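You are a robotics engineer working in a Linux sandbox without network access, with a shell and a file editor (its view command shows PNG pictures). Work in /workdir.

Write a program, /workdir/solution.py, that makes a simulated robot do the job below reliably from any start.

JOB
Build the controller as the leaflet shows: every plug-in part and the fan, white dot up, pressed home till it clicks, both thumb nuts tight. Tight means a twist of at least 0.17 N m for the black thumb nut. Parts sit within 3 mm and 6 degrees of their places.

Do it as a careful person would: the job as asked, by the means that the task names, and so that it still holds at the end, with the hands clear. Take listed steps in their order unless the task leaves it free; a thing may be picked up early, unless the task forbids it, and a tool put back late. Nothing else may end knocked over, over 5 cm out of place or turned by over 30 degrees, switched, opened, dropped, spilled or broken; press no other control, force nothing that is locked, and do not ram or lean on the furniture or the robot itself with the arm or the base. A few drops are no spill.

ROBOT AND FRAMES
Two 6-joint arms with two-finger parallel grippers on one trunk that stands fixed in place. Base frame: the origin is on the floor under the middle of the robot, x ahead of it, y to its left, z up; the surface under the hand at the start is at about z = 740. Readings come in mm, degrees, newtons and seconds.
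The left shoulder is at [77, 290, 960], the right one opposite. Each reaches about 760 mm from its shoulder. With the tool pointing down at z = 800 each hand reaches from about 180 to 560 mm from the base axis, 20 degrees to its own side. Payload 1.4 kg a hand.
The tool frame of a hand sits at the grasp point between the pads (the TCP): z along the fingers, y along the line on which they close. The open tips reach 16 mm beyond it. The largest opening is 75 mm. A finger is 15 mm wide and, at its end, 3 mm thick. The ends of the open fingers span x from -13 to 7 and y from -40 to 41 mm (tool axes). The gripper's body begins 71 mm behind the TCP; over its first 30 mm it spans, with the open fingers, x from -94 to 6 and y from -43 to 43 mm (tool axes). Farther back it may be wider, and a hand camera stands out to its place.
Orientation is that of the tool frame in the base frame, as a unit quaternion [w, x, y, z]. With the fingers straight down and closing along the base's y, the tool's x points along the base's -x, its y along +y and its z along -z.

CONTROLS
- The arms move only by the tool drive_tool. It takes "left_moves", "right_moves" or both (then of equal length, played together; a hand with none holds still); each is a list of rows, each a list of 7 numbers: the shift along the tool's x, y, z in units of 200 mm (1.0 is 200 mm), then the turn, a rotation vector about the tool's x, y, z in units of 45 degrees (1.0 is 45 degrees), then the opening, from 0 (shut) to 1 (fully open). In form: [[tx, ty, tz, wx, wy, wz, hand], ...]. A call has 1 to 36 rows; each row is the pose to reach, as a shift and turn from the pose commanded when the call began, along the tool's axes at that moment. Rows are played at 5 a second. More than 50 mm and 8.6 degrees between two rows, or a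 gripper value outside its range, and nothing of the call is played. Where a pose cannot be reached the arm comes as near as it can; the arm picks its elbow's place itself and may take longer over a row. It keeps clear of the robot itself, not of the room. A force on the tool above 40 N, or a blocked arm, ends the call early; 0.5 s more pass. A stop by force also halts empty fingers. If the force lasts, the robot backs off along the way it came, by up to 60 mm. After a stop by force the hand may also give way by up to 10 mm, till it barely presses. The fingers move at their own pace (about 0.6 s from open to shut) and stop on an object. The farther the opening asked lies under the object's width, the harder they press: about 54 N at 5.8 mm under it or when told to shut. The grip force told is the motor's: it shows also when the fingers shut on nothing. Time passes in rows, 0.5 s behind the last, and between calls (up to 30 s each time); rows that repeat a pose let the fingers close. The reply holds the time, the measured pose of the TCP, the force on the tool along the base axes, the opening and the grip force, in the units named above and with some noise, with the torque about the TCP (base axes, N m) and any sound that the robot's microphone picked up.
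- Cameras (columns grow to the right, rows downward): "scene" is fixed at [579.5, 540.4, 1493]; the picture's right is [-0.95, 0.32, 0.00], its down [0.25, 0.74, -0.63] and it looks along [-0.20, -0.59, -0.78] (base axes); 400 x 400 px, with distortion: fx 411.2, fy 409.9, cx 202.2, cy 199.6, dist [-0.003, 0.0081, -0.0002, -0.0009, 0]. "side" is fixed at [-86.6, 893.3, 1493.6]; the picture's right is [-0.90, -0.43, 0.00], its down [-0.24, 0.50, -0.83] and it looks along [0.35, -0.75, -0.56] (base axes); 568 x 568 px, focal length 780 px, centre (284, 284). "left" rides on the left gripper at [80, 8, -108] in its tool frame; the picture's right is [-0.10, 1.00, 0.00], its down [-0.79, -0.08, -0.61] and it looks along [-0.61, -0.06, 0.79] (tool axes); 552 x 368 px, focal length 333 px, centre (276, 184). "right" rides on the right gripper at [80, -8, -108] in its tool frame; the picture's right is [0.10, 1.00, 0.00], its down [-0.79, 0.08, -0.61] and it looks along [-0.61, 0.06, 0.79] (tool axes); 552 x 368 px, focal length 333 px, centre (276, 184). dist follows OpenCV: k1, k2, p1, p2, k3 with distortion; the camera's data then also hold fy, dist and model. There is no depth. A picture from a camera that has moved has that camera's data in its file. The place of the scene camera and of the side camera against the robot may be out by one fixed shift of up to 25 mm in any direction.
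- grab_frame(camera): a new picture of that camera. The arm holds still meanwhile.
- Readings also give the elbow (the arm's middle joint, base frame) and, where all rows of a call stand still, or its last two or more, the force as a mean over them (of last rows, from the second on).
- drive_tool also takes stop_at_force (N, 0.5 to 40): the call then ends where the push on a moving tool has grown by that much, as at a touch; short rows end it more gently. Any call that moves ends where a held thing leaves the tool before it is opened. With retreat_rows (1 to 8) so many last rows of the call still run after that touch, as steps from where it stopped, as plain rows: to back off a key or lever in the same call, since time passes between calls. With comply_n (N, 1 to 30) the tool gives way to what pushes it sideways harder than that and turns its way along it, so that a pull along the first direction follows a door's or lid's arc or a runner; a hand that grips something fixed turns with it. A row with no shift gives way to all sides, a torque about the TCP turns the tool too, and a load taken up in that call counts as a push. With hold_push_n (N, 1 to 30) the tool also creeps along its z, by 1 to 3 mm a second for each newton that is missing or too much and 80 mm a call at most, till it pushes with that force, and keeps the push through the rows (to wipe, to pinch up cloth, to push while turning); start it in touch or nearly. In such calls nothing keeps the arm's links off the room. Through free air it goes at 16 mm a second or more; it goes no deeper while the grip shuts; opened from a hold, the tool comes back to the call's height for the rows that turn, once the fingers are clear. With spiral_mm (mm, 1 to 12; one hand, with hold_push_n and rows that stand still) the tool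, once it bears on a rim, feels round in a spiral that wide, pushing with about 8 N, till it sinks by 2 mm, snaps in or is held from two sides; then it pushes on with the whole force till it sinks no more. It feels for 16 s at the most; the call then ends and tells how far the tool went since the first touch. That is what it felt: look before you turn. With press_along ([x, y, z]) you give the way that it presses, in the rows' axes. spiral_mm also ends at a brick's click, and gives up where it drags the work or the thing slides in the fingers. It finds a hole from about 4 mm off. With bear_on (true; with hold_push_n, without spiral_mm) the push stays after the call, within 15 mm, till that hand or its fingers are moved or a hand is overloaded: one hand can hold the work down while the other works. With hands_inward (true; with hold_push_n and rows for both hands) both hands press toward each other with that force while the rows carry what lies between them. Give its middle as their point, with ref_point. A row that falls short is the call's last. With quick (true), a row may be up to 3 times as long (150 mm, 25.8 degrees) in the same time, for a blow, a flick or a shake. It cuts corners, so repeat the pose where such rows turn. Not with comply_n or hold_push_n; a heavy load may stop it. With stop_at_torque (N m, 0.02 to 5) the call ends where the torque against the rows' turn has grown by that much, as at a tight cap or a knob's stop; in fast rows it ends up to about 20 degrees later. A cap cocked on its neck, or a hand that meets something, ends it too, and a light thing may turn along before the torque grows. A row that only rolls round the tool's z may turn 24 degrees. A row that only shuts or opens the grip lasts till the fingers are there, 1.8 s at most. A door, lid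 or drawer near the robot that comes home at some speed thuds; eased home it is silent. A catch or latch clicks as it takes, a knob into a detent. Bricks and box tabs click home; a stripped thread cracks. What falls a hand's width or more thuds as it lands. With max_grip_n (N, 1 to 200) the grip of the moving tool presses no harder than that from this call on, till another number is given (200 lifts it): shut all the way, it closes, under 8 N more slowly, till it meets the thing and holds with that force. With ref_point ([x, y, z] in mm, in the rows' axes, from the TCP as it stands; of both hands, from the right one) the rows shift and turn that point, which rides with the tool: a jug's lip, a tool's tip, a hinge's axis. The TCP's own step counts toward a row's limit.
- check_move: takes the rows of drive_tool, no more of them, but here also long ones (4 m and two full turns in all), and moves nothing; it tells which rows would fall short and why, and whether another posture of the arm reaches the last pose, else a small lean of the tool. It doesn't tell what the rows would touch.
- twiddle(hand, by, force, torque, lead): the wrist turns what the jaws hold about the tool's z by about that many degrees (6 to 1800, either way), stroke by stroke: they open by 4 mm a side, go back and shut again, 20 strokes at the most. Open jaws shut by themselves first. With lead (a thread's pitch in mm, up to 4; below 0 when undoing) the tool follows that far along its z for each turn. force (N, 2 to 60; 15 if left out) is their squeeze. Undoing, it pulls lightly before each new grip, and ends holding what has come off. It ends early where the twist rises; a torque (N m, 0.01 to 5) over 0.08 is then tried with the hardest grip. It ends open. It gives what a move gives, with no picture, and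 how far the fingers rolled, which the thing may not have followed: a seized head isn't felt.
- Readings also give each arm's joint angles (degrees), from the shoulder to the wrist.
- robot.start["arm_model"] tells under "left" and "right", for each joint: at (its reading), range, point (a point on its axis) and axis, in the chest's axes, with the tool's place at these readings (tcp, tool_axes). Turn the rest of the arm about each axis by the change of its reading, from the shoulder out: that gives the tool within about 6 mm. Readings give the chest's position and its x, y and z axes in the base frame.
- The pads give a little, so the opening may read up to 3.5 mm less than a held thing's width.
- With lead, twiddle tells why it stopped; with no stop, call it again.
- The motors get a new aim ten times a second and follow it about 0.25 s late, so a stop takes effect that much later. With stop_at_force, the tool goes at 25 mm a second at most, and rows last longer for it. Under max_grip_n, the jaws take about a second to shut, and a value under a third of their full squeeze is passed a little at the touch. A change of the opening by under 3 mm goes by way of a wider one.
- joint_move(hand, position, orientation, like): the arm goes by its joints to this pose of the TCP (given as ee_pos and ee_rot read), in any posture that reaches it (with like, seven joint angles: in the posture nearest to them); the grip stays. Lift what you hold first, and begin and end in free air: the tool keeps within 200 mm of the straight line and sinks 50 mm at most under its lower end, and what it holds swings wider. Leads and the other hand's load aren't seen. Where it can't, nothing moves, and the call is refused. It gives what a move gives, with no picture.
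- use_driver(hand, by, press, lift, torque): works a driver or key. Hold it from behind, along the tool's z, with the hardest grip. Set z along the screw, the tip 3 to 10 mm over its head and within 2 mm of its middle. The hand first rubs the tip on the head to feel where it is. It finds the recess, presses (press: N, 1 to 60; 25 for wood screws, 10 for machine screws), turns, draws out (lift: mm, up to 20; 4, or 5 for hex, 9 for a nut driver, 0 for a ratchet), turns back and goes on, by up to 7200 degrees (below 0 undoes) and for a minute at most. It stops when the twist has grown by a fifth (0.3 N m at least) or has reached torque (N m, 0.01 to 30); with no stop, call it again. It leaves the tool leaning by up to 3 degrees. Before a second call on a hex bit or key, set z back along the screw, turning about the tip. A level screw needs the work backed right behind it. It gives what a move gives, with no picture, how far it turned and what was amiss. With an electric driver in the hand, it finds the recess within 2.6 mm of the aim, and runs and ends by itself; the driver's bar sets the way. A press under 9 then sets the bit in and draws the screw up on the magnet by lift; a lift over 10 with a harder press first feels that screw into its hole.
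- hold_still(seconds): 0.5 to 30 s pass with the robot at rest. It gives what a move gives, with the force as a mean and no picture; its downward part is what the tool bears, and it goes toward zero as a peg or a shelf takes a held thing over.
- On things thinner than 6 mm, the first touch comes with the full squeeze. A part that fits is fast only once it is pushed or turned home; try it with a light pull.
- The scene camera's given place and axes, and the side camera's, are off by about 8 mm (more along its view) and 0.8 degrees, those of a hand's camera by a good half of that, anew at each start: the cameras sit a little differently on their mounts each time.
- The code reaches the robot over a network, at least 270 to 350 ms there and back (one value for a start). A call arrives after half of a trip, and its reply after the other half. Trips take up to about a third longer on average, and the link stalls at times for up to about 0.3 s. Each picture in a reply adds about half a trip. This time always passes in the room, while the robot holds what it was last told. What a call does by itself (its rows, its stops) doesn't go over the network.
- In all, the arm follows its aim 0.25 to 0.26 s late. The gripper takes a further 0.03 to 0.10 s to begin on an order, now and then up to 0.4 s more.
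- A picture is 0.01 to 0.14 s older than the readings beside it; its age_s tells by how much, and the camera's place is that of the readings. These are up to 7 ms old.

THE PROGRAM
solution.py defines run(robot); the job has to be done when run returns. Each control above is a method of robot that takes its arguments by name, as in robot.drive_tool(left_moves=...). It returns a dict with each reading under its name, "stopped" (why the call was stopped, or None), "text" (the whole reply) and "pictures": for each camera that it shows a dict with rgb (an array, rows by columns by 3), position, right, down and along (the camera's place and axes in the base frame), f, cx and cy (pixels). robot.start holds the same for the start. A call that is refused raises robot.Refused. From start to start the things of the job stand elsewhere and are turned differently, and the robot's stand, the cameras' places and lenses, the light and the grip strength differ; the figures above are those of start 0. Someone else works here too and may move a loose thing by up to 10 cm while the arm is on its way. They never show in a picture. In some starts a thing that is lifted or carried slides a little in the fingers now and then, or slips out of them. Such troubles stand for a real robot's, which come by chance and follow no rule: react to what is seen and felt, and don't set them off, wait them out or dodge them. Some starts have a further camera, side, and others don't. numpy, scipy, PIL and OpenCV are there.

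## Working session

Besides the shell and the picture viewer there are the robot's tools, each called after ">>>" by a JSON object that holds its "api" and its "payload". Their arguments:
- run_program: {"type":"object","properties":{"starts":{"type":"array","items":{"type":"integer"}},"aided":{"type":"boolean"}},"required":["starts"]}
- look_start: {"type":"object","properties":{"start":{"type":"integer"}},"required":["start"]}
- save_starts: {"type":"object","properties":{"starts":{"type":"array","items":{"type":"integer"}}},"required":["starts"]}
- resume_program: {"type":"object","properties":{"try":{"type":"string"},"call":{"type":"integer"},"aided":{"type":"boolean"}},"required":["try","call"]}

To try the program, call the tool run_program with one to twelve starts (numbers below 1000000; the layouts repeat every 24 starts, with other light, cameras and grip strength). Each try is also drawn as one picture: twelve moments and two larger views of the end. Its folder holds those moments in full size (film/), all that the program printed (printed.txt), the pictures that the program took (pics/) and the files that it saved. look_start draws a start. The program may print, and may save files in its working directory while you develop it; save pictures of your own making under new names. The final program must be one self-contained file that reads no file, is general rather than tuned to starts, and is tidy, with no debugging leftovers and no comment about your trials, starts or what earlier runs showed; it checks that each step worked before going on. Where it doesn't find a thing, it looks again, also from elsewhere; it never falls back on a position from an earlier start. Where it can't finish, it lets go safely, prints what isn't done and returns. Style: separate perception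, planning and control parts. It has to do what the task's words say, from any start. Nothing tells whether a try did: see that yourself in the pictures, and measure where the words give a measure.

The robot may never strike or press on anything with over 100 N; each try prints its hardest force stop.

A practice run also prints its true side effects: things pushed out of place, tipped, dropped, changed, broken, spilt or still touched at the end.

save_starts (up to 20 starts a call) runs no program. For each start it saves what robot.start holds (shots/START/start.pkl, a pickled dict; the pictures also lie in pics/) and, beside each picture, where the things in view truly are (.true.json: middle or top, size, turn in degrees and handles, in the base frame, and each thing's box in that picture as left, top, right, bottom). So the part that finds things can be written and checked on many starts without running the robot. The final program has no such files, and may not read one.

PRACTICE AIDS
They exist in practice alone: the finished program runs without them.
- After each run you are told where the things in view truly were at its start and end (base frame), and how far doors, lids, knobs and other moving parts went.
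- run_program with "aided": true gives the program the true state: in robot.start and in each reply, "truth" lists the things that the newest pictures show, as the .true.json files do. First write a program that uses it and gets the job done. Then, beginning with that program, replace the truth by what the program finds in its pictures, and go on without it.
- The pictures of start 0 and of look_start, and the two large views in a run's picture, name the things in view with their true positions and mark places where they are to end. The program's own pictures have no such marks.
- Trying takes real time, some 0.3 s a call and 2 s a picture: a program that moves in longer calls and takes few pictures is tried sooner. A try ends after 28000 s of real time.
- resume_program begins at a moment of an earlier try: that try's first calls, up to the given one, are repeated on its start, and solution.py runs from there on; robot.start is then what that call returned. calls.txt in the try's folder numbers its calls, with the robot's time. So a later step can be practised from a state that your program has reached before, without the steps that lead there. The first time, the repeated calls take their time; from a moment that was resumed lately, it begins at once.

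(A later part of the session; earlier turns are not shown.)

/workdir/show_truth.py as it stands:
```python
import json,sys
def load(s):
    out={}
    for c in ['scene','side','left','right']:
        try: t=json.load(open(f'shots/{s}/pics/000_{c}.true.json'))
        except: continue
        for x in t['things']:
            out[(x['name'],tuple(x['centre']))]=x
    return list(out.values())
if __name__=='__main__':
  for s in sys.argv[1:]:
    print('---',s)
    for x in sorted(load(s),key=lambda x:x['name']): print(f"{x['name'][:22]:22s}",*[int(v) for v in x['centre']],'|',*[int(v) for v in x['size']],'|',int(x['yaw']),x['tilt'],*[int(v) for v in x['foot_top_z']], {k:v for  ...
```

View /workdir/pics/m.png

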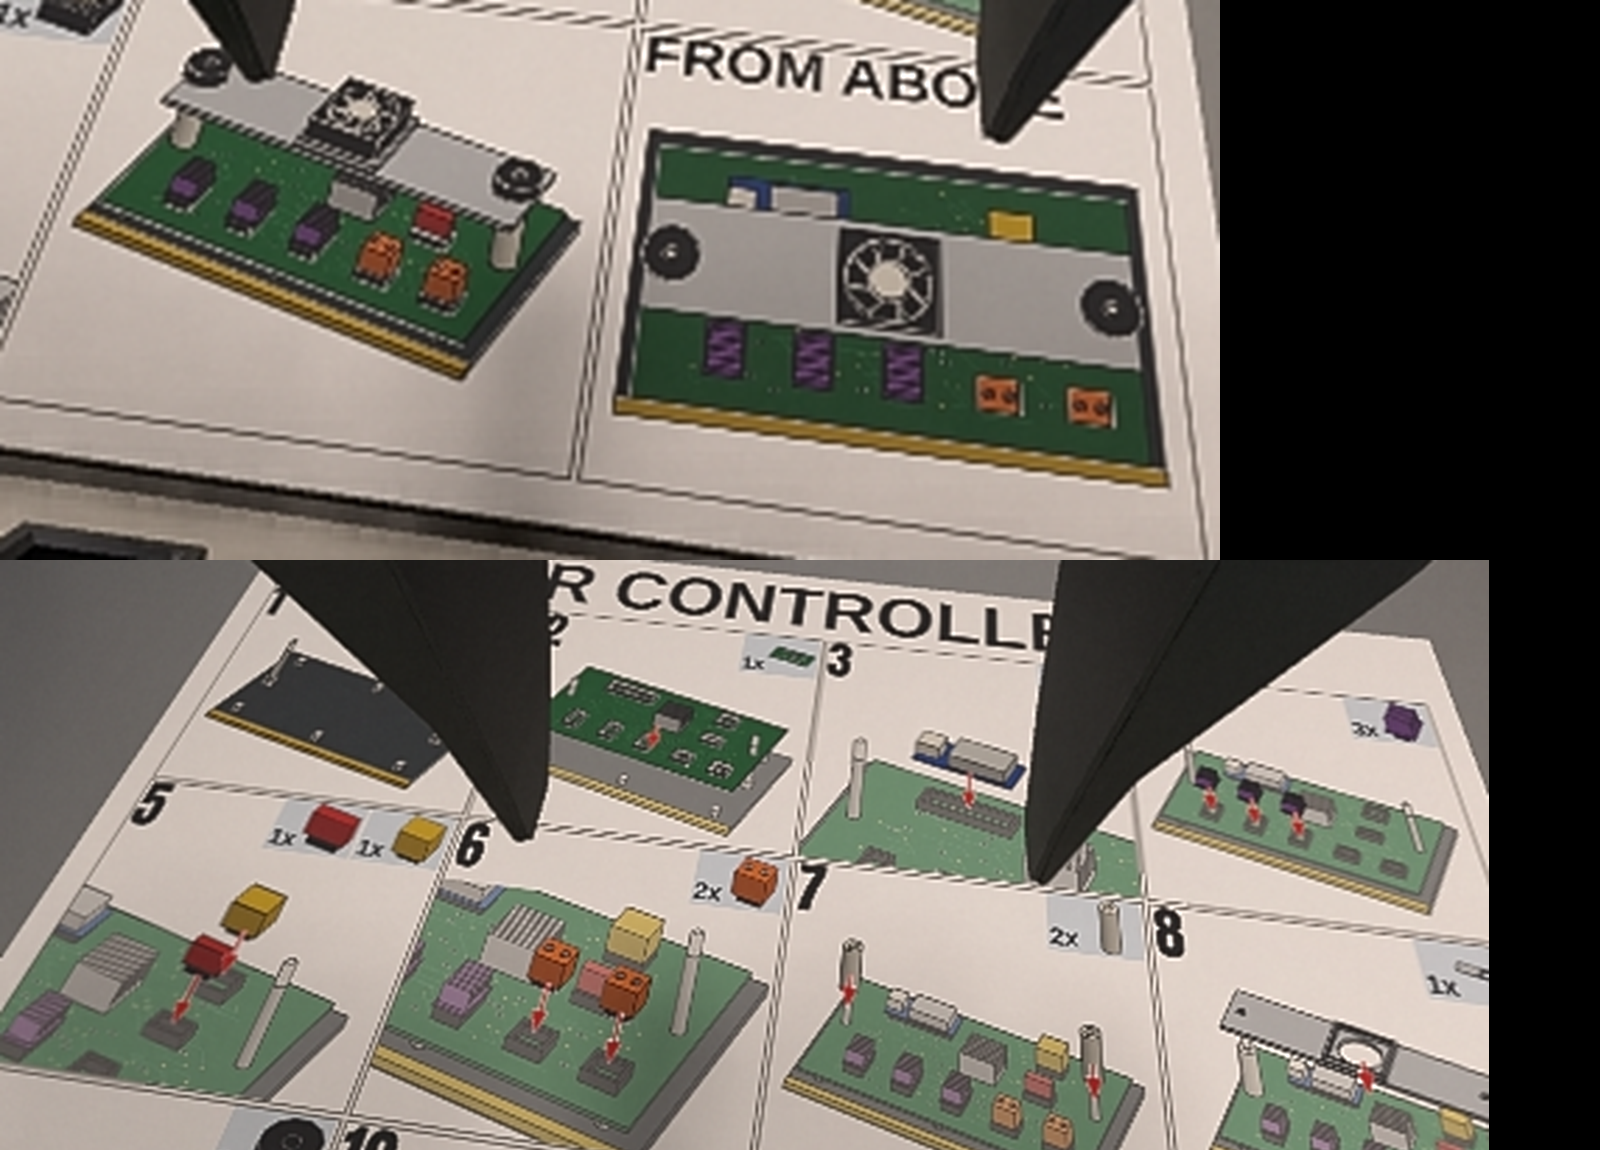

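```bash
cd /workdir; python3 - <<'E'
from show_truth import load
import numpy as np, cv2, pickle
W=np.full((4*330,6*290,3),255,np.uint8)
col={'black fan':(0,0,0),'black thumb nut':(60,60,60),'green main board':(0,160,0),'grey controller base':(120,120,120),'grey fan bridge':(180,180,180),'orange terminal':(0,128,255),'processor module':(255,0,0),'purple driver module':(200,0,160),'red fuse':(0,0,255),'white spacer':(200,200,0),'yellow relay':(0,220,220)}
for s in range(24):
    T=load(s); st=pickle.load(open(f'shots/{s}/start.pkl','rb'))
    b=[x for x in T if 'base' in x['name']][0]
    print(s,len(T),b['centre'],b['yaw'],list(st['pictures']),[(x['name'][:9],x['tilt'],x['foot_top_z']) for x in T if x['tilt']>4], [(x['name'],x['yaw']) for x in T if ('board' in x['name'] or 'bridge' in x['name']) and x['yaw']!=-90])
    o=np.array([(s%6)*290,(s//6)*330])
    def P(p): return o+np.array([(420-p[1])*0.3,(800-p[0])*0.45])
    def P(p): return o+np.array([(430-p[1])*0.3,(900-p[0])*0.3])
    for x in T:
        a=np.radians(x['yaw']);R=np.array([[np.cos(a),-np.sin(a)],[np.sin(a),np.cos(a)]])
        pts=[P(np.array(x['centre'][:2])+R@(np.array(k)*x['size'][:2])/2) for k in[(1,1),(1,-1),(-1,-1),(-1,1)]]
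        cv2.fillPoly(W,[(np.array(pts)*16).astype(np.int32)],col[x['name']],cv2.LINE_AA,4)
    cv2.putText(W,str(s),tuple(int(v) for v in o+[5,60]),0,0.6,(0,0,0))
cv2.imwrite('pics/m.png',W)
import collections
D=collections.defaultdict(list)
for s in range(24):
    for x in load(s): D[x['name']].append(x['centre'])
for k,v in D.items(): v=np.array(v); print(k,v.min(0),v.max(0), 'maxreachL',np.hypot(v[:,0]-60,v[:,1]-300).max().round(),'R',np.hypot(v[:,0]-60,v[:,1]+300).max().round(), 'best', np.minimum(np.hypot(v[:,0]-60,v[:,1]-300),np.hypot(v[:,0]-60,v[:,1]+300)).max().round(),np.minimum(np.hypot(v[:,0]-60,v[:,1]-300),np.hypot(v[:,0]-60,v[:,1]+300)).min().round())
E
```

```text
0 16 [411.0, -73.0, 788.0] -90.0 ['scene', 'right', 'left', 'side'] [] []
1 16 [361.0, -123.0, 788.0] -90.0 ['scene', 'right', 'left', 'side'] [] []
2 16 [411.0, -123.0, 788.0] -90.0 ['scene', 'right', 'left', 'side'] [('processor', 20, [737.0, 773.0])] []
3 16 [361.0, -23.0, 788.0] -90.0 ['scene', 'right', 'left', 'side'] [] []
4 16 [411.0, -73.0, 788.0] -90.0 ['scene', 'right', 'left', 'side'] [] []
5 16 [411.0, -73.0, 788.0] -90.0 ['scene', 'right', 'left', 'side'] [] []
6 16 [461.0, -23.0, 788.0] -90.0 ['scene', 'right', 'left', 'side'] [('orange te', 90, [740.0, 753.0])] []
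7 16 [461.0, -23.0, 788.0] -90.0 ['scene', 'right', 'left', 'side'] [] []
8 16 [461.0, -73.0, 788.0] -90.0 ['scene', 'right', 'left', 'side'] [('purple dr', 180, [740.0, 759.0]), ('red fuse', 90, [740.0, 746.0])] []
9 16 [362.0, -20.0, 788.0] 100.0 ['scene', 'right', 'left', 'side'] [] []
10 16 [411.0, -123.0, 788.0] -90.0 ['scene', 'right', 'left', 'side'] [('orange te', 90, [740.0, 753.0])] []
11 16 [361.0, 77.0, 788.0] -90.0 ['scene', 'right', 'left', 'side'] [] []
12 16 [411.0, -73.0, 788.0] -90.0 ['scene', 'right', 'left', 'side'] [('purple dr', 95, [739.0, 757.0])] []
13 16 [361.0, -73.0, 788.0] -90.0 ['scene', 'right', 'left', 'side'] [] []
14 16 [411.0, -73.0, 788.0] -90.0 ['scene', 'right', 'left', 'side'] [] []
15 16 [361.0, -73.0, 788.0] -90.0 ['scene', 'right', 'left', 'side'] [] []
16 16 [411.0, -73.0, 788.0] -90.0 ['scene', 'right', 'left', 'side'] [] []
17 16 [411.0, -123.0, 788.0] -90.0 ['scene', 'right', 'left', 'side'] [] []
18 16 [361.0, -73.0, 788.0] -90.0 ['scene', 'right', 'left', 'side'] [('purple dr', 180, [740.0, 759.0]), ('orange te', 90, [749.0, 762.0])] []
19 16 [461.0, -23.0, 788.0] -90.0 ['scene', 'right', 'left', 'side'] [('processor', 24, [738.0, 775.0])] []
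20 16 [461.0, -23.0, 788.0] -90.0 ['scene', 'right', 'left', 'side'] [] []
21 16 [411.0, -123.0, 788.0] -90.0 ['scene', 'right', 'left', 'side'] [('purple dr', 180, [740.0, 759.0]), ('orange te', 46, [747.0, 771.0])] []
22 16 [411.0, -123.0, 788.0] -90.0 ['scene', 'right', 'left', 'side'] [('black fan', 13, [740.0, 769.0])] []
23 16 [461.0, -23.0, 788.0] -90.0 ['scene', 'right', 'left', 'side'] [('processor', 24, [738.0, 775.0])] []
grey controller base [ 361. -123.  788.] [461.  77. 788.] maxreachL 550.0 R 487.0 best 487.0 349.0
green main board [ 501. -155.  768.] [601.  45. 768.] maxreachL 676.0 R 594.0 best 594.0 464.0
white spacer [ 255. -219.  762.] [654. 433. 771.] maxreachL 602.0 R 802.0 best 602.0 205.0
grey fan bridge [ 327. -359.  761.] [ 427. -159.  761.] maxreachL 731.0 R 369.0 best 369.0 267.0
processor module [263. 100. 749.] [692. 338. 758.] maxreachL 642.0 R 856.0 best 642.0 225.0
purple driver module [214. -99. 748.] [710. 405. 759.] maxreachL 696.0 R 844.0 best 696.0 210.0
yellow relay [ 265. -205.  751.] [698. 384. 761.] maxreachL 651.0 R 829.0 best 642.0 255.0
red fuse [209. -68. 743.] [650. 340. 759.] maxreachL 597.0 R 779.0 best 597.0 229.0
orange terminal [ 203. -264.  746.] [657. 360. 760.] maxreachL 727.0 R 804.0 best 617.0 144.0
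black thumb nut [ 215. -439.  747.] [716. -86. 756.] maxreachL 926.0 R 658.0 best 658.0 171.0
black fan [ 240. -442.  750.] [ 530. -100.  759.] maxreachL 842.0 R 470.0 best 470.0 193.0
```

View /workdir/pics/m.png

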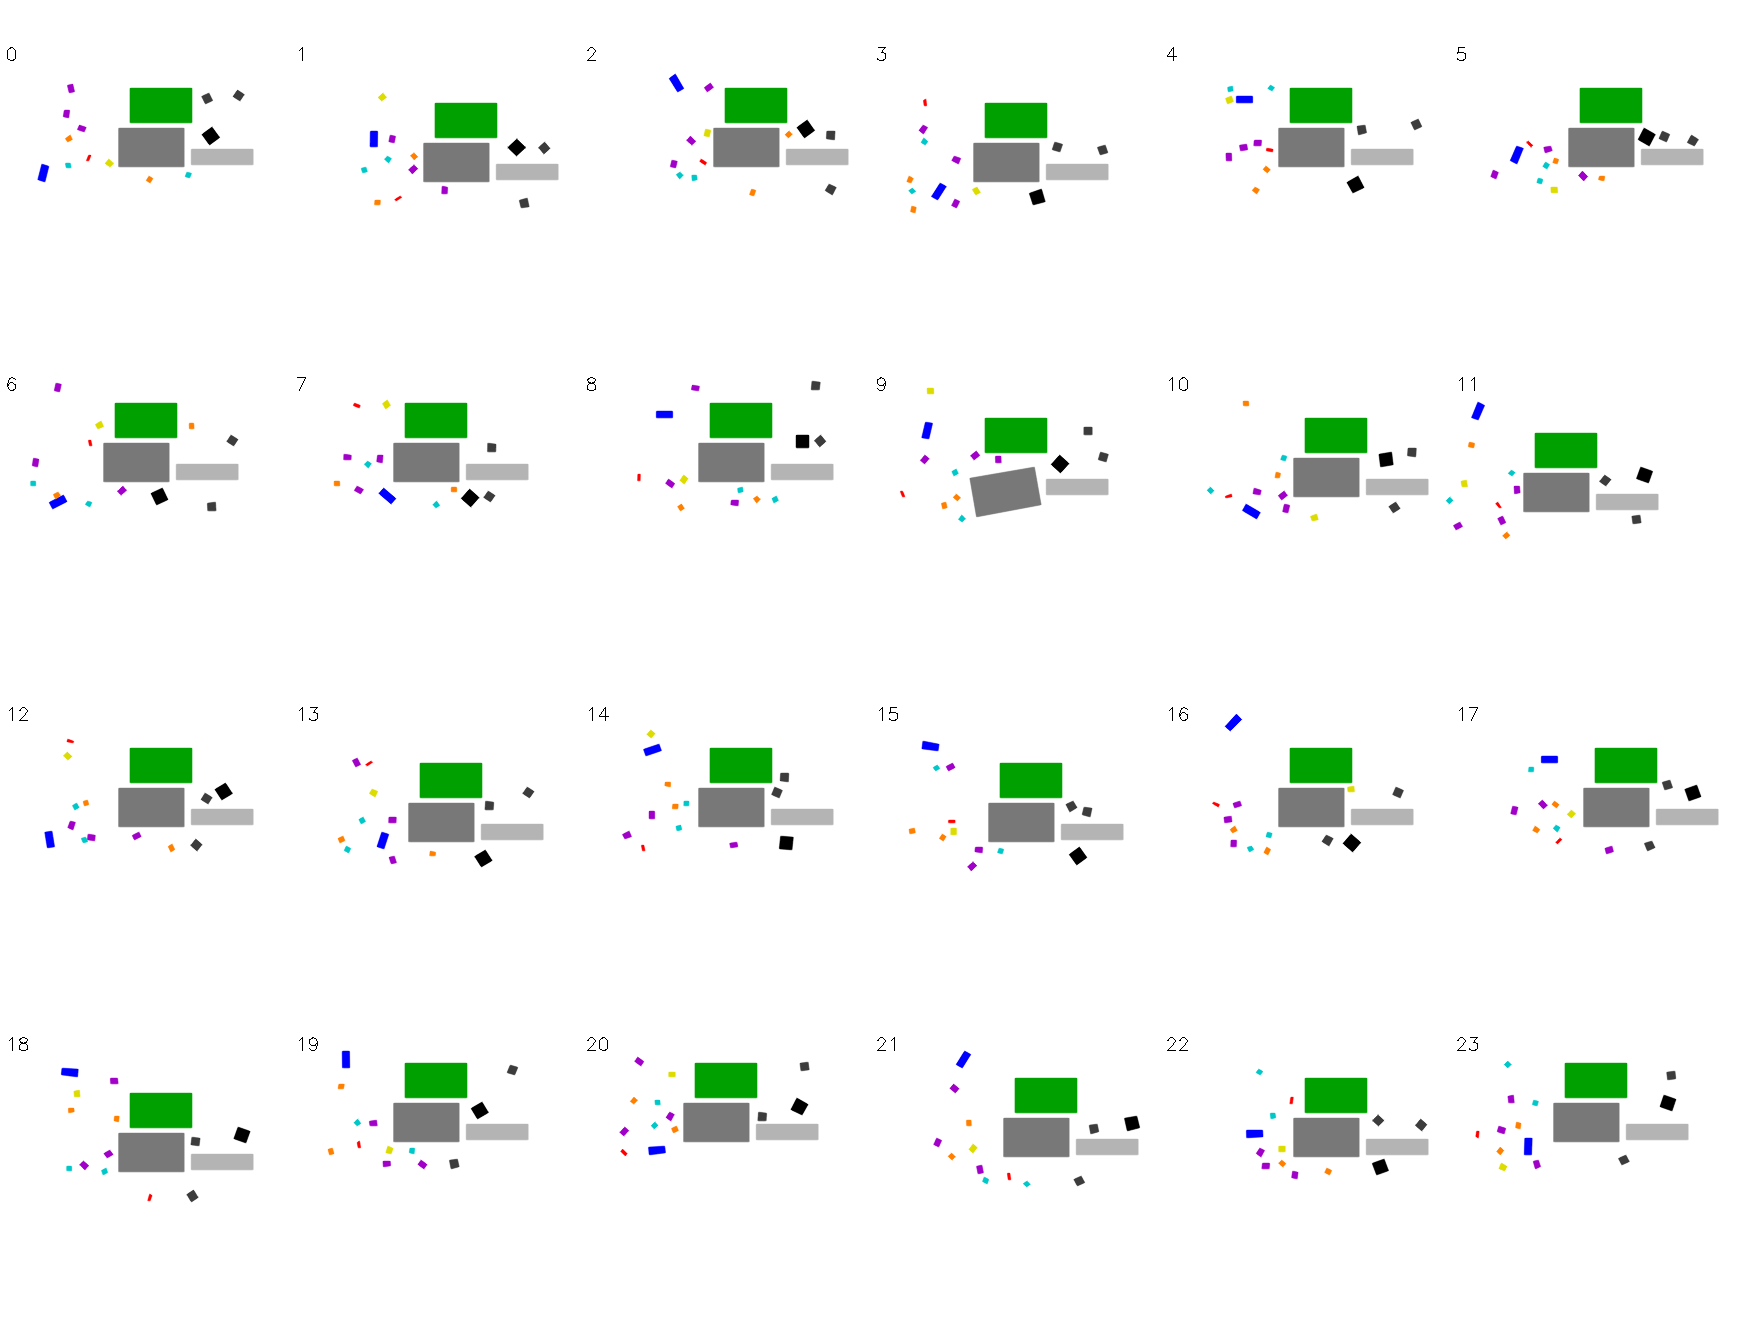

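```bash
cd /workdir; mkdir -p dev; cat > dev/k0.py <<'E'
import pickle,numpy as np
from scipy.spatial.transform import Rotation as Rot
np.set_printoptions(precision=3,suppress=True,linewidth=150)
# bring every start's arm model to a common reference posture
ref=np.array([0,0,0,90,90,90,0.])
for h in('left','right'):
  P=[];A=[];T=[];X=[]
  for s in range(24):
    st=pickle.load(open(f'shots/{s}/start.pkl','rb')); m=st['arm_model'][h]
    R=np.eye(3);t=np.zeros(3);ps=[];ax=[]
    for i in range(7):
        a=np.array(m['axis'][i]);p=np.array(m['point'][i])
        ps.append(R@p+t);ax.append(R@a)
        if np.linalg.norm(a)>0:
            r=Rot.from_rotvec(a/np.linalg.norm(a)*np.radians(ref[i]-m['at'][i])).as_matrix()
            t=R@(p-r@p)+t;R=R@r
    P.append(ps);A.append(ax);T.append(R@np.array(m['tcp'])+t);X.append(R@np.array(m['tool_axes']).T)
  print(h);print(np.mean(P,0),np.std(P,0).max());print(np.mean(A,0),np.std(A,0).max());print(np.mean(T,0),np.std(T,0));print(np.mean(X,0),np.std(X,0).max())
for s in range(24):
    st=pickle.load(open(f'shots/{s}/start.pkl','rb'))
    o=[]
    for h in('left','right'):
        p=st['pictures'][h];q=st[h+'_ee_rot'];R=Rot.from_quat([*q[1:],q[0]]).as_matrix()
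        o+=[R.T@(p['position']-st[h+'_ee_pos']),R.T@p['along'],p['f'],p['cx'],p['cy'],p['rgb'].shape,p.get('dist')]
    if s<6: print(s,*o, st['chest position'])
print(set((st['pictures'][h]['f'],st['pictures'][h]['rgb'].shape,'dist' in st['pictures'][h]) for h in('left','right') for st in [pickle.load(open(f'shots/{s}/start.pkl','rb')) for s in range(24)]))
E
python3 dev/k0.py
```

```text
left
[[ 60.    300.    -40.9  ]
 [ 80.002 299.976  -0.   ]
 [ 80.002 299.976  -0.   ]
 [ 80.    299.972 264.   ]
 [324.996 299.976 324.   ]
 [364.501 300.005 250.   ]
 [325.001 300.    214.699]] 0.04296988579373563
[[ 0.  0. -1.]
 [ 0.  1.  0.]
 [ 0.  0.  0.]
 [ 0.  1.  0.]
 [ 0.  1. -0.]
 [ 1. -0.  0.]
 [-0.  0.  1.]] 6.80641428426126e-05
[281.012 299.994  83.71 ] [0.035 0.036 0.027]
[[-1.  0.  0.]
 [ 0.  1. -0.]
 [-0. -0. -1.]] 7.37173846243917e-05
right
[[  60.    -300.     -40.9  ]
 [  80.008 -299.974   -0.   ]
 [  80.008 -299.974   -0.   ]
 [  80.015 -299.968  263.998]
 [ 325.006 -299.978  323.998]
 [ 364.5   -299.993  249.992]
 [ 324.999 -300.003  214.696]] 0.03690830372852237
[[ 0.  0.  1.]
 [-0.  1.  0.]
 [ 0.  0.  0.]
 [-0.  1.  0.]
 [-0.  1.  0.]
 [-1. -0.  0.]
 [-0. -0. -1.]] 9.6565042018581e-05
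[ 281.009 -299.991   83.692] [0.032 0.034 0.029]
[[-1.  0. -0.]
 [-0.  1. -0.]
 [ 0. -0. -1.]] 0.00010523661582569379
0 [  79.748    7.472 -108.248] [-0.608 -0.06   0.792] 333.0 276.0 184.0 (368, 552, 3) None [  79.188   -8.067 -107.604] [-0.607  0.059  0.792] 333.0 276.0 184.0 (368, 552, 3) None [-0.1, -0.2, 960.0]
1 [  79.448    7.433 -108.289] [-0.61  -0.06   0.791] 333.0 276.0 184.0 (368, 552, 3) None [  79.492   -7.711 -107.041] [-0.61   0.058  0.79 ] 333.0 276.0 184.0 (368, 552, 3) None [0.0, -0.1, 959.9]
2 [  79.337    8.345 -108.598] [-0.608 -0.058  0.792] 333.0 276.0 184.0 (368, 552, 3) None [  79.63    -6.939 -107.145] [-0.608  0.06   0.791] 333.0 276.0 184.0 (368, 552, 3) None [-0.1, 0.1, 959.8]
3 [  79.197    7.376 -108.73 ] [-0.609 -0.06   0.791] 333.0 276.0 184.0 (368, 552, 3) None [  79.207   -7.609 -106.993] [-0.61   0.057  0.791] 333.0 276.0 184.0 (368, 552, 3) None [-0.0, 0.0, 960.0]
4 [  79.832    8.054 -108.328] [-0.61  -0.058  0.79 ] 333.0 276.0 184.0 (368, 552, 3) None [  80.12    -7.657 -107.482] [-0.609  0.06   0.791] 333.0 276.0 184.0 (368, 552, 3) None [0.1, 0.3, 960.2]
5 [  78.832    7.646 -106.549] [-0.611 -0.059  0.789] 333.0 276.0 184.0 (368, 552, 3) None [  80.517   -7.968 -107.186] [-0.612  0.06   0.789] 333.0 276.0 184.0 (368, 552, 3) None [-0.2, -0.0, 960.2]
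{(333.0, (368, 552, 3), False)}
```

```bash
cd /workdir; mkdir -p dev/src; cat > dev/base0.py <<'E'
import numpy as np, pickle, time, cv2
from scipy.spatial.transform import Rotation as Rot
np.set_printoptions(precision=2,suppress=True,linewidth=160)
def rot(v): return cv2.Rodrigues(np.radians(np.asarray(v,float)))[0]
def rx(a): return rot([a,0,0])
def ry(a): return rot([0,a,0])
def rz(a): return rot([0,0,a])
def rotvec(R): return Rot.from_matrix(R).as_rotvec(degrees=True)
def pose(R=None,p=(0,0,0)):
    T=np.eye(4); T[:3,3]=p
    if R is not None: T[:3,:3]=R
    return T
def inv(T): return pose(T[:3,:3].T,-T[:3,:3].T@T[:3,3])
def Rq(q): return Rot.from_quat([q[1],q[2],q[3],q[0]]).as_matrix()
DOWN=np.diag([-1.,1,-1])
SIDE={'left':1,'right':-1}
REF=np.array([0,0,90,90,90,0.])
LO=np.array([-148,-88,2,-88,2,-118.]);HI=np.array([173,118,175,88,178,118.])
def fk(h,q,frames=False):
    s=SIDE[h];d=np.asarray(q)-REF
    F=[]
    T=pose(rz(-s*d[0]),[60,300*s,960]);F.append(T)
    T=T@pose(ry(d[1]),[20,0,0]);F.append(T)
    T=T@pose(ry(d[2]),[0,0,264]);F.append(T)
    T=T@pose(ry(d[3]),[245,0,60]);F.append(T)
    T=T@pose(rx(s*d[4]),[0,0,-74]);F.append(T)
    T=T@pose(rz(s*d[5]));F.append(T)
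    T=T@pose(DOWN,[-44,0,-166.3])
    return (T,F) if frames else T
def ik(h,T):
    s=SIDE[h];W=T[:3,3]+T[:3,:3]@[-44,0,-166.3]-[60,300*s,960]
    az=np.degrees(np.arctan2(W[1],W[0]));M=rz(-az)@T[:3,:3]@DOWN
    b=np.degrees(np.arcsin(-M[1,2]));a=np.degrees(np.arctan2(M[0,2],M[2,2]));c=np.degrees(np.arctan2(M[1,0],M[1,1]))
    u=np.hypot(W[0],W[1])-20+74*np.sin(np.radians(a));v=W[2]+74*np.cos(np.radians(a))
    L1,L2=264,np.hypot(245,60);D=np.hypot(u,v)
    if D>L1+L2-0.5 or D<30: return None
    q2=np.degrees(np.arctan2(u,v)-np.arccos((L1*L1+D*D-L2*L2)/(2*L1*D)))
    bend=180-np.degrees(np.arccos((L1*L1+L2*L2-D*D)/(2*L1*L2)))
    d3=bend-np.degrees(np.arctan2(245,60))
    q=np.array([-s*az,q2,90+d3,90+a-q2-d3,90+s*b,s*c])
    return q if (q>=LO).all() and (q<=HI).all() else None
def camT(p): 
    R=np.array([p['right'],p['down'],p['along']]).T;u,_,v=np.linalg.svd(R)
    return pose(u@v,p['position'])
def mount(h):
    s=SIDE[h];al=np.array([-.6095,-.0595*s,.7905]);al/=np.linalg.norm(al);r=np.array([-al[1]/al[0],1,0]);r/=np.linalg.norm(r)
    return pose(np.array([r,np.cross(al,r),al]).T,[79.7,7.8*s,-107.8])
class Bot:
    def __init__(s,robot):
        s.r=robot;s.last=robot.start;s.log=[];s.op={'left':1.,'right':1.}
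        s.cmd={h:s.read(h) for h in SIDE}
    def read(s,h): return pose(Rq(s.last[h+'_ee_rot']),s.last[h+'_ee_pos'])
    def q(s,h): return np.delete(s.last[h+'_joint angles'],2)
    def rows(s,h,Ts,op=None,**kw):
        if op is not None: s.op[h]=op
        for i in range(0,len(Ts),36):
            B=inv(s.cmd[h]);rows=[]
            for T in Ts[i:i+36]:
                D=B@T;rows.append([float(v) for v in [*(D[:3,3]/200),*(rotvec(D[:3,:3])/45),s.op[h]]])
            s.last=s.r.drive_tool(**{h+'_moves':rows},**kw)
            s.cmd[h]=T
            if s.last['stopped']:
                print('STOP',s.last['stopped']);s.cmd[h]=s.read(h);break
        return s.last
    def go(s,h,T,op=None):
        q0=ik(h,s.cmd[h]);q1=ik(h,T)
        if q1 is None: print('unreachable',h,T[:3,3]);return None
        if q0 is None: q0=s.q(h)
        n=1
        while True:
            Ts=[fk(h,q0+(q1-q0)*k/n) for k in range(n+1)]
            if all(np.linalg.norm(a[:3,3]-b[:3,3])<40 and np.linalg.norm(rotvec(a[:3,:3].T@b[:3,:3]))<8 for a,b in zip(Ts,Ts[1:])): break
            n+=1
        return s.rows(h,Ts[1:]+[Ts[-1]],op)
    def line(s,h,T,op=None,step=30,**kw):
        A=s.cmd[h];w=rotvec(A[:3,:3].T@T[:3,:3]);d=T[:3,3]-A[:3,3]
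        n=int(max(np.linalg.norm(d)/step,np.linalg.norm(w)/7))+1
        return s.rows(h,[pose(A[:3,:3]@rot(w*k/n),A[:3,3]+d*k/n) for k in range(1,n+1)],op,**kw)
    def snap(s,c,tag=''):
        r=s.r.grab_frame(camera=c);p=r['pictures'][c]
        s.log.append(dict(cam=c,tag=tag,pic=p,truth=r.get('truth'),q={h:s.q(h) for h in SIDE},T={h:s.read(h) for h in SIDE},cmd=dict(s.cmd),w={h:s.last[h+'_grip_width'] for h in SIDE},F={h:s.last[h+'_wrist_force'] for h in SIDE}))
        return p
    def save(s): pickle.dump(s.log,open('log.pkl','wb'))
def view_pose(h,target,dist,tilt,yaw,ahead=0):
    """tool pose whose camera sees target at the given distance, `ahead` degrees above the picture's centre"""
    R=rz(yaw)@ry(-tilt)@DOWN;M=mount(h)
    ray=M[:3,:3]@[0,-np.sin(np.radians(ahead)),np.cos(np.radians(ahead))]
    return pose(R,np.asarray(target)-R@(M[:3,3]+ray*dist))
E
cat > dev/t1.py <<'E'
def run(robot):
    b=Bot(robot);t0=time.time()
    for h in SIDE: print(b.q(h),ik(h,b.read(h)),fk(h,b.q(h))[:3,3]-b.read(h)[:3,3])
    b.go('left',pose(DOWN,[250,400,1000]))
    h='right'
    def v(h,t,d,tilt,yaw,ah,tag):
        T=view_pose(h,t,d,tilt,yaw,ah)
        if T[2,3]<812: print('low',tag,T[2,3]); return
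        if b.go(h,T) is not None:
            b.snap(h,tag); D=inv(b.cmd[h])@b.read(h); print(tag,D[:3,3],rotvec(D[:3,:3]),b.last[h+'_wrist_force'],round(time.time()-t0,1),b.last['clock'])
    for tilt,yaw,d in[(-10,0,230),(0,0,190),(0,40,190),(0,-40,190),(0,80,200),(20,0,200),(20,30,200),(-20,30,250),(0,-80,200),(0,120,200)]:
        v(h,[551,-105,765],d,tilt,yaw,12,'board')
    b.go(h,pose(DOWN,[350,-150,950]))
    for tilt,yaw,d in[(-10,0,270),(0,0,250),(0,50,250),(0,-50,250),(20,0,280),(0,100,250)]:
        v(h,[411,-73,765],d,tilt,yaw,12,'base')
    for tilt,yaw,d in[(-10,0,220),(0,50,200),(0,-50,200),(25,0,200)]:
        v(h,[390,-300,765],d,tilt,yaw,12,'bridge')
    b.go(h,pose(DOWN,[250,-400,1000]))
    h='left'
    b.go(h,pose(DOWN,[350,150,950]))
    for tilt,yaw,d in[(0,0,230),(0,-50,230),(20,-20,230)]:
        v(h,[551,-105,765],d,tilt,yaw,12,'board')
    b.go(h,pose(DOWN,[350,150,950]))
    for tilt,yaw,d in[(-10,0,270),(0,-50,250),(0,-100,250),(20,-20,280)]:
        v(h,[411,-73,765],d,tilt,yaw,12,'base')
    for tilt,yaw,d in[(-10,0,270),(0,-50,250),(0,50,250),(20,-20,280)]:
        v(h,[480,150,750],d,tilt,yaw,12,'holders')
    b.save()
    import os; print(os.getcwd(),os.listdir('.'))
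E
cat dev/base0.py dev/t1.py > solution.py
```

```text
(no output)
```

>>> {"api": "run_program", "payload": {"starts": [0]}}

```text
start 0: the program ran to its end; ended at 71 s after 39 calls; force stops 0; side effects: none; picture: runs/005_start0/film.png
truly, at the start (base frame, mm): grey controller base middle [411.0, -73.0, 788.0], turned -90.0 degrees; green main board middle [551.0, -105.0, 768.0], turned -90.0 degrees; white spacer middle [350.0, 204.0, 771.0], turned 10.0 degrees; white spacer middle [318.0, -196.0, 762.0], turned 159.0 degrees; grey fan bridge middle [377.0, -309.0, 761.0], turned -90.0 degrees; processor module middle [325.0, 287.0, 749.0], turned -14.0 degrees; purple driver module middle [522.0, 210.0, 759.0], turned 82.0 degrees; purple driver module middle [607.0, 195.0, 759.0], turned 104.0 degrees; purple driver module middle [473.0, 159.0, 759.0], turned 160.0 degrees; yellow relay middle [358.0, 67.0, 760.0], turned -130.0 degrees; red fuse middle [375.0, 136.0, 759.0], turned -20.0 degrees; orange terminal middle [304.0, -67.0, 751.0], turned -30.0 degrees; orange terminal middle [439.0, 202.0, 760.0], turned 117.0 degrees; black thumb nut middle [573.0, -259.0, 756.0], turned -153.0 degrees; black thumb nut middle [583.0, -364.0, 756.0], turned 148.0 degrees; black fan middle [448.0, -271.0, 759.0], turned 37.0 degrees
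truly, at the end (base frame, mm): grey controller base middle [411.0, -73.0, 788.0], turned -90.0 degrees; green main board middle [551.0, -105.0, 768.0], turned -90.0 degrees; white spacer middle [350.0, 204.0, 771.0], turned 10.0 degrees; white spacer middle [318.0, -196.0, 762.0], turned 159.0 degrees; grey fan bridge middle [377.0, -309.0, 761.0], turned -90.0 degrees; processor module middle [325.0, 287.0, 749.0], turned -14.0 degrees; purple driver module middle [522.0, 210.0, 759.0], turned 82.0 degrees; purple driver module middle [607.0, 195.0, 759.0], turned 104.0 degrees; purple driver module middle [473.0, 159.0, 759.0], turned 160.0 degrees; yellow relay middle [358.0, 67.0, 760.0], turned -130.0 degrees; red fuse middle [375.0, 136.0, 759.0], turned -20.0 degrees; orange terminal middle [304.0, -67.0, 751.0], turned -30.0 degrees; orange terminal middle [439.0, 202.0, 760.0], turned 117.0 degrees; black thumb nut middle [573.0, -259.0, 756.0], turned -153.0 degrees; black thumb nut middle [583.0, -364.0, 756.0], turned 148.0 degrees; black fan middle [448.0, -271.0, 759.0], turned 37.0 degrees
[29.7 13.4 92.6 73.8 89.7 29.4] [29.73 13.44 92.59 73.8  89.7  29.39] [0.05 0.16 0.14]
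[31.2 16.2 89.1 74.3 89.6 31.2] [31.25 16.08 89.2  74.22 89.63 31.13] [ 0.22 -0.   -0.15]
unreachable right [ 548.75 -106.91  866.26]
unreachable right [ 548.5  -105.22  828.31]
unreachable right [ 549.23 -106.78  828.31]
unreachable right [ 548.94 -103.57  828.31]
unreachable right [ 550.45 -111.83  837.32]
board [-0.21  1.35 -1.6 ] [-0.09  0.19  0.13] [-1.6, -0.3, 0.2] 5.2 5.2
board [1.75 0.48 1.41] [0.2  0.73 0.23] [0.6, 0.0, -0.2] 7.9 7.7
unreachable right [ 563.98 -100.69  885.  ]
board [ 4.4  23.95 -2.28] [-5.71  1.05 -0.56] [-2.4, -0.1, -0.7] 12.3 12.4
unreachable right [ 554.97 -110.59  837.32]
base [-3.17  0.3  -0.11] [ 0.14 -0.71 -0.33] [-2.5, -1.1, -1.3] 17.1 18.0
base [ 0.04 -0.34  0.45] [-0.11  0.34 -0.  ] [-2.2, -0.7, 0.8] 19.2 20.2
base [-0.64  0.44 -0.55] [-0.01 -0.26  0.46] [-1.1, -0.1, -0.9] 22.1 23.3
base [ 0.16 -0.38  0.95] [ 0.41  0.06 -0.46] [-0.1, -0.2, -0.5] 25.7 27.7
base [ 1.84 -0.07  0.7 ] [0.13 0.55 0.09] [0.7, 1.0, -0.9] 28.7 30.8
base [ 0.72 -0.32 -0.75] [0.4  0.12 0.34] [-1.3, -0.9, 0.7] 32.1 35.0
bridge [-0.8  -0.21  0.21] [ 0.13 -0.02 -0.22] [0.6, -0.6, -0.5] 35.9 39.3
bridge [0.41 0.71 0.52] [-0.15  0.31  0.46] [0.7, -0.6, 0.1] 38.2 42.4
bridge [0.1  0.32 0.22] [ 0.3   0.11 -0.61] [1.1, -0.5, -0.5] 42.0 46.7
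bridge [ 1.56 -0.35 -0.33] [0.07 0.29 0.34] [1.9, 1.1, -0.4] 47.3 49.8
unreachable left [ 531.2  -103.09  864.33]
unreachable left [539.74 -88.6  864.33]
unreachable left [502.24 -85.22 851.57]
unreachable left [397.96 -69.4  904.75]
unreachable left [394.82 -49.43 882.35]
unreachable left [418.66 -45.46 882.35]
base [-0.03  0.36 -0.75] [0.1  0.35 0.32] [-0.8, 0.1, 1.1] 54.8 59.6
unreachable left [466.96 153.6  889.75]
holders [ 0.01  0.5  -1.35] [-0.1   0.05 -0.31] [1.2, -0.8, 0.6] 57.8 62.7
holders [0.58 0.42 0.55] [-0.26  0.01  0.56] [-0.7, -0.5, 0.2] 62.1 67.0
holders [1.33 0.08 0.78] [-0.04  0.35 -0.48] [0.8, 0.1, -1.0] 65.3 70.7
/workdir/runs/005_start0 ['.link', 'solution.py', 'printed.txt', 'pics', 'log.pkl']
```

```bash
cd /workdir; ls runs runs/*5_start0; cat runs/*5_start0/printed.txt | head -40
```

```text
runs:
002_start1
004_start0
005_start0

runs/005_start0:
calls.txt
film
film.png
log.pkl
pics
printed.txt
solution.py
[29.7 13.4 92.6 73.8 89.7 29.4] [29.73 13.44 92.59 73.8  89.7  29.39] [0.05 0.16 0.14]
[31.2 16.2 89.1 74.3 89.6 31.2] [31.25 16.08 89.2  74.22 89.63 31.13] [ 0.22 -0.   -0.15]
unreachable right [ 548.75 -106.91  866.26]
unreachable right [ 548.5  -105.22  828.31]
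unreachable right [ 549.23 -106.78  828.31]
unreachable right [ 548.94 -103.57  828.31]
unreachable right [ 550.45 -111.83  837.32]
board [-0.21  1.35 -1.6 ] [-0.09  0.19  0.13] [-1.6, -0.3, 0.2] 5.2 5.2
board [1.75 0.48 1.41] [0.2  0.73 0.23] [0.6, 0.0, -0.2] 7.9 7.7
unreachable right [ 563.98 -100.69  885.  ]
board [ 4.4  23.95 -2.28] [-5.71  1.05 -0.56] [-2.4, -0.1, -0.7] 12.3 12.4
unreachable right [ 554.97 -110.59  837.32]
base [-3.17  0.3  -0.11] [ 0.14 -0.71 -0.33] [-2.5, -1.1, -1.3] 17.1 18.0
base [ 0.04 -0.34  0.45] [-0.11  0.34 -0.  ] [-2.2, -0.7, 0.8] 19.2 20.2
base [-0.64  0.44 -0.55] [-0.01 -0.26  0.46] [-1.1, -0.1, -0.9] 22.1 23.3
base [ 0.16 -0.38  0.95] [ 0.41  0.06 -0.46] [-0.1, -0.2, -0.5] 25.7 27.7
base [ 1.84 -0.07  0.7 ] [0.13 0.55 0.09] [0.7, 1.0, -0.9] 28.7 30.8
base [ 0.72 -0.32 -0.75] [0.4  0.12 0.34] [-1.3, -0.9, 0.7] 32.1 35.0
bridge [-0.8  -0.21  0.21] [ 0.13 -0.02 -0.22] [0.6, -0.6, -0.5] 35.9 39.3
bridge [0.41 0.71 0.52] [-0.15  0.31  0.46] [0.7, -0.6, 0.1] 38.2 42.4
bridge [0.1  0.32 0.22] [ 0.3   0.11 -0.61] [1.1, -0.5, -0.5] 42.0 46.7
bridge [ 1.56 -0.35 -0.33] [0.07 0.29 0.34] [1.9, 1.1, -0.4] 47.3 49.8
unreachable left [ 531.2  -103.09  864.33]
unreachable left [539.74 -88.6  864.33]
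unreachable left [502.24 -85.22 851.57]
unreachable left [397.96 -69.4  904.75]
unreachable left [394.82 -49.43 882.35]
unreachable left [418.66 -45.46 882.35]
base [-0.03  0.36 -0.75] [0.1  0.35 0.32] [-0.8, 0.1, 1.1] 54.8 59.6
unreachable left [466.96 153.6  889.75]
holders [ 0.01  0.5  -1.35] [-0.1   0.05 -0.31] [1.2, -0.8, 0.6] 57.8 62.7
holders [0.58 0.42 0.55] [-0.26  0.01  0.56] [-0.7, -0.5, 0.2] 62.1 67.0
holders [1.33 0.08 0.78] [-0.04  0.35 -0.48] [0.8, 0.1, -1.0] 65.3 70.7
/workdir/runs/005_start0 ['.link', 'solution.py', 'printed.txt', 'pics', 'log.pkl']
```

```bash
cd /workdir; cat > dev/sheet.py <<'E'
import sys,pickle,cv2,numpy as np
def sheet(ims,cols=3,out='/workdir/pics/m.png',labels=None):
    h=max(i.shape[0] for i in ims);w=max(i.shape[1] for i in ims);n=len(ims);r=(n+cols-1)//cols
    W=np.zeros((r*h,cols*w,3),np.uint8)
    for k,i in enumerate(ims):
        y,x=(k//cols)*h,(k%cols)*w;W[y:y+i.shape[0],x:x+i.shape[1]]=i
        if labels is not None: cv2.putText(W,str(labels[k]),(x+3,y+14),0,0.5,(255,255,0),1,cv2.LINE_AA)
    cv2.imwrite(out,W[...,::-1])
if __name__=='__main__':
    L=pickle.load(open(sys.argv[1]+'/log.pkl','rb'));ids=[int(a) for a in sys.argv[3:]]
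    s=float(sys.argv[2])
    sheet([cv2.resize(L[i]['pic']['rgb'],None,fx=s,fy=s,interpolation=cv2.INTER_CUBIC) for i in ids],max(1,int(1700/552/s)),labels=[f"{i} {L[i]['tag']}" for i in ids])
E
python3 dev/sheet.py runs/005_start0 1.5 0 2 4 8 9 14; python3 -c "
import pickle
L=pickle.load(open('runs/005_start0/log.pkl','rb'));print(L[2]['q'])"
```

```text
{'left': array([-23.5,  -3.4, 103.5,  79.8,  90.1, -23.1]), 'right': array([17.7, 73.7, 20. , 80.5, 89.7, 97.2])}
```

View /workdir/pics/m.png

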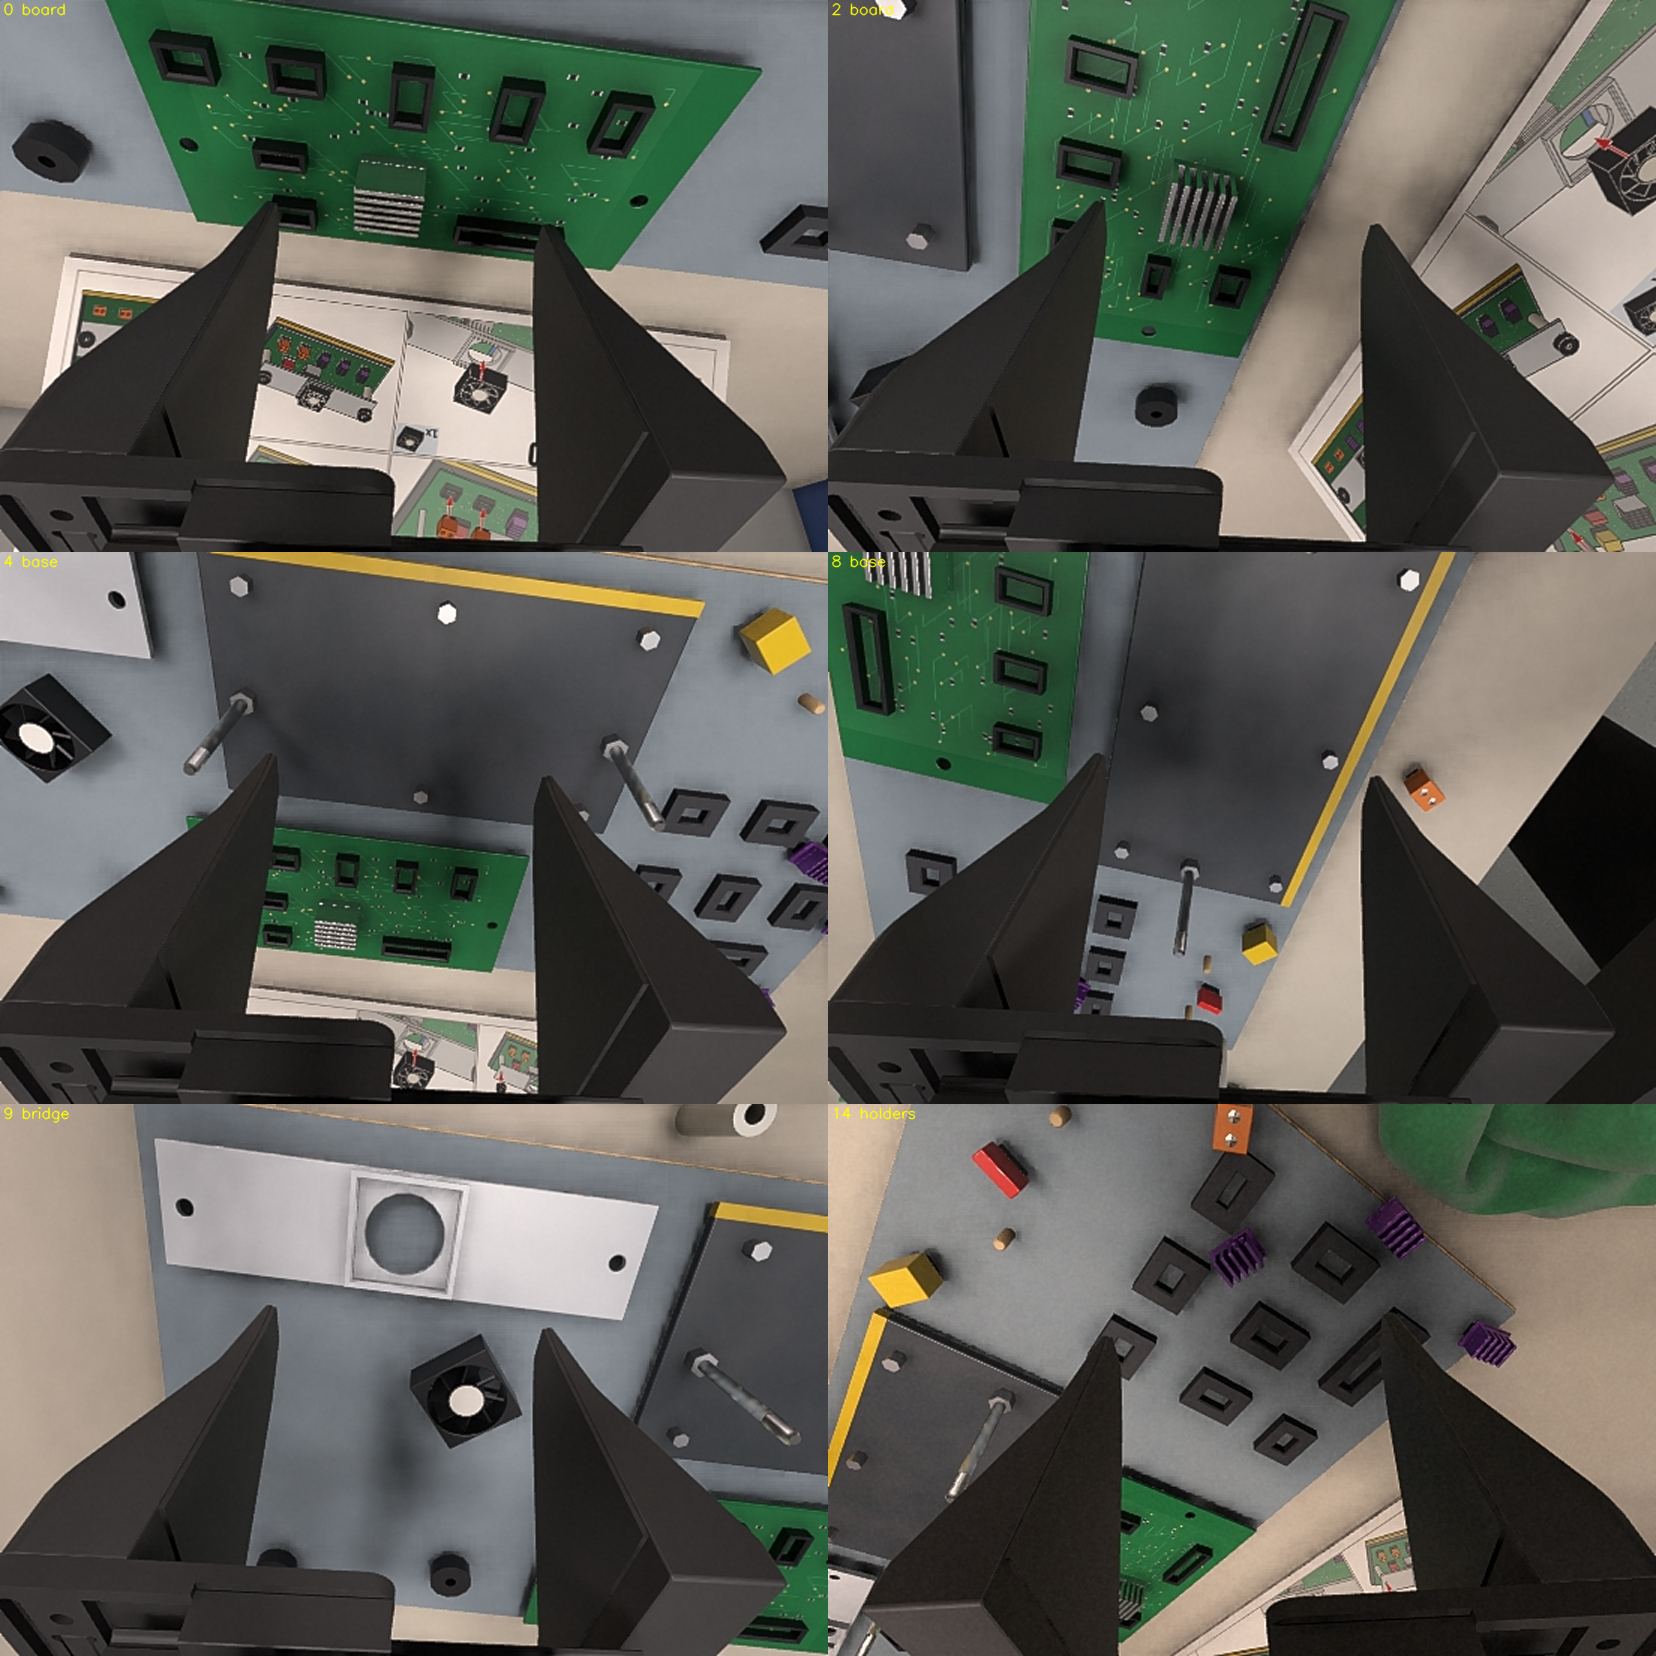

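```bash
cd /workdir; cat > dev/t2.py <<'E'
def run(robot):
    b=Bot(robot);t0=time.time()
    rng=np.random.default_rng(int(robot.start['left_ee_pos'][0]))
    tr={}
    for x in robot.start['truth']: tr.setdefault(x['name'],[]).append(x)
    def ok(h,T,zmin):
        q=ik(h,T)
        if q is None or q[2]<28 or q[3]>84 or T[2,3]<zmin or abs(q[5])>112: return False
        for p in([-94,43,-71],[-94,-43,-71],[105,20,-108],[105,-20,-108],[0,40,16],[0,-40,16]):
            w=(T@[*p,1])[:3]
            if w[2]<zmin-16 or w[0]>base[0]+225+(w[2]-740)*0.6: return False
        return True
    def views(h,t,n,dist,zmin,tag,tilts=(-30,35)):
        got=0
        for k in range(3000):
            T=view_pose(h,t,rng.uniform(*dist),rng.uniform(*tilts),rng.uniform(-150,150),rng.uniform(5,18))
            if ok(h,T,zmin):
                c=b.cmd[h].copy()
                if c[2,3]<860:
                    c[2,3]=860
                    if ik(h,c) is not None: b.line(h,c)
                u=T.copy();u[2,3]=max(u[2,3],860)
                if ik(h,u) is None: continue
                b.go(h,u);
                if u[2,3]>T[2,3]: b.line(h,T)
                b.snap(h,tag);got+=1
                if got==n: return
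        print('only',got,tag)
    base=tr['grey controller base'][0]['centre'];board=tr['green main board'][0]['centre']
    b.go('left',pose(DOWN,[250,450,1000]))
    views('right',board,10,(190,300),850,'board')
    views('right',[base[0],base[1],770],10,(240,330),850,'base')
    views('right',tr['grey fan bridge'][0]['centre'],4,(220,280),850,'bridge')
    views('right',tr['black fan'][0]['centre'],3,(150,170),790,'fan')
    views('right',tr['black thumb nut'][0]['centre'],3,(150,170),785,'nut')
    b.go('right',pose(DOWN,[300,-300,950]));b.go('right',pose(DOWN,[250,-450,1000]))
    views('left',board,5,(220,300),850,'board')
    views('left',[base[0],base[1],770],8,(240,330),850,'base')
    views('left',[base[0]+80,base[1]+220,750],6,(220,300),850,'holders')
    b.save()
E
cat dev/base0.py dev/t2.py > solution.py
```

```text
(no output)
```

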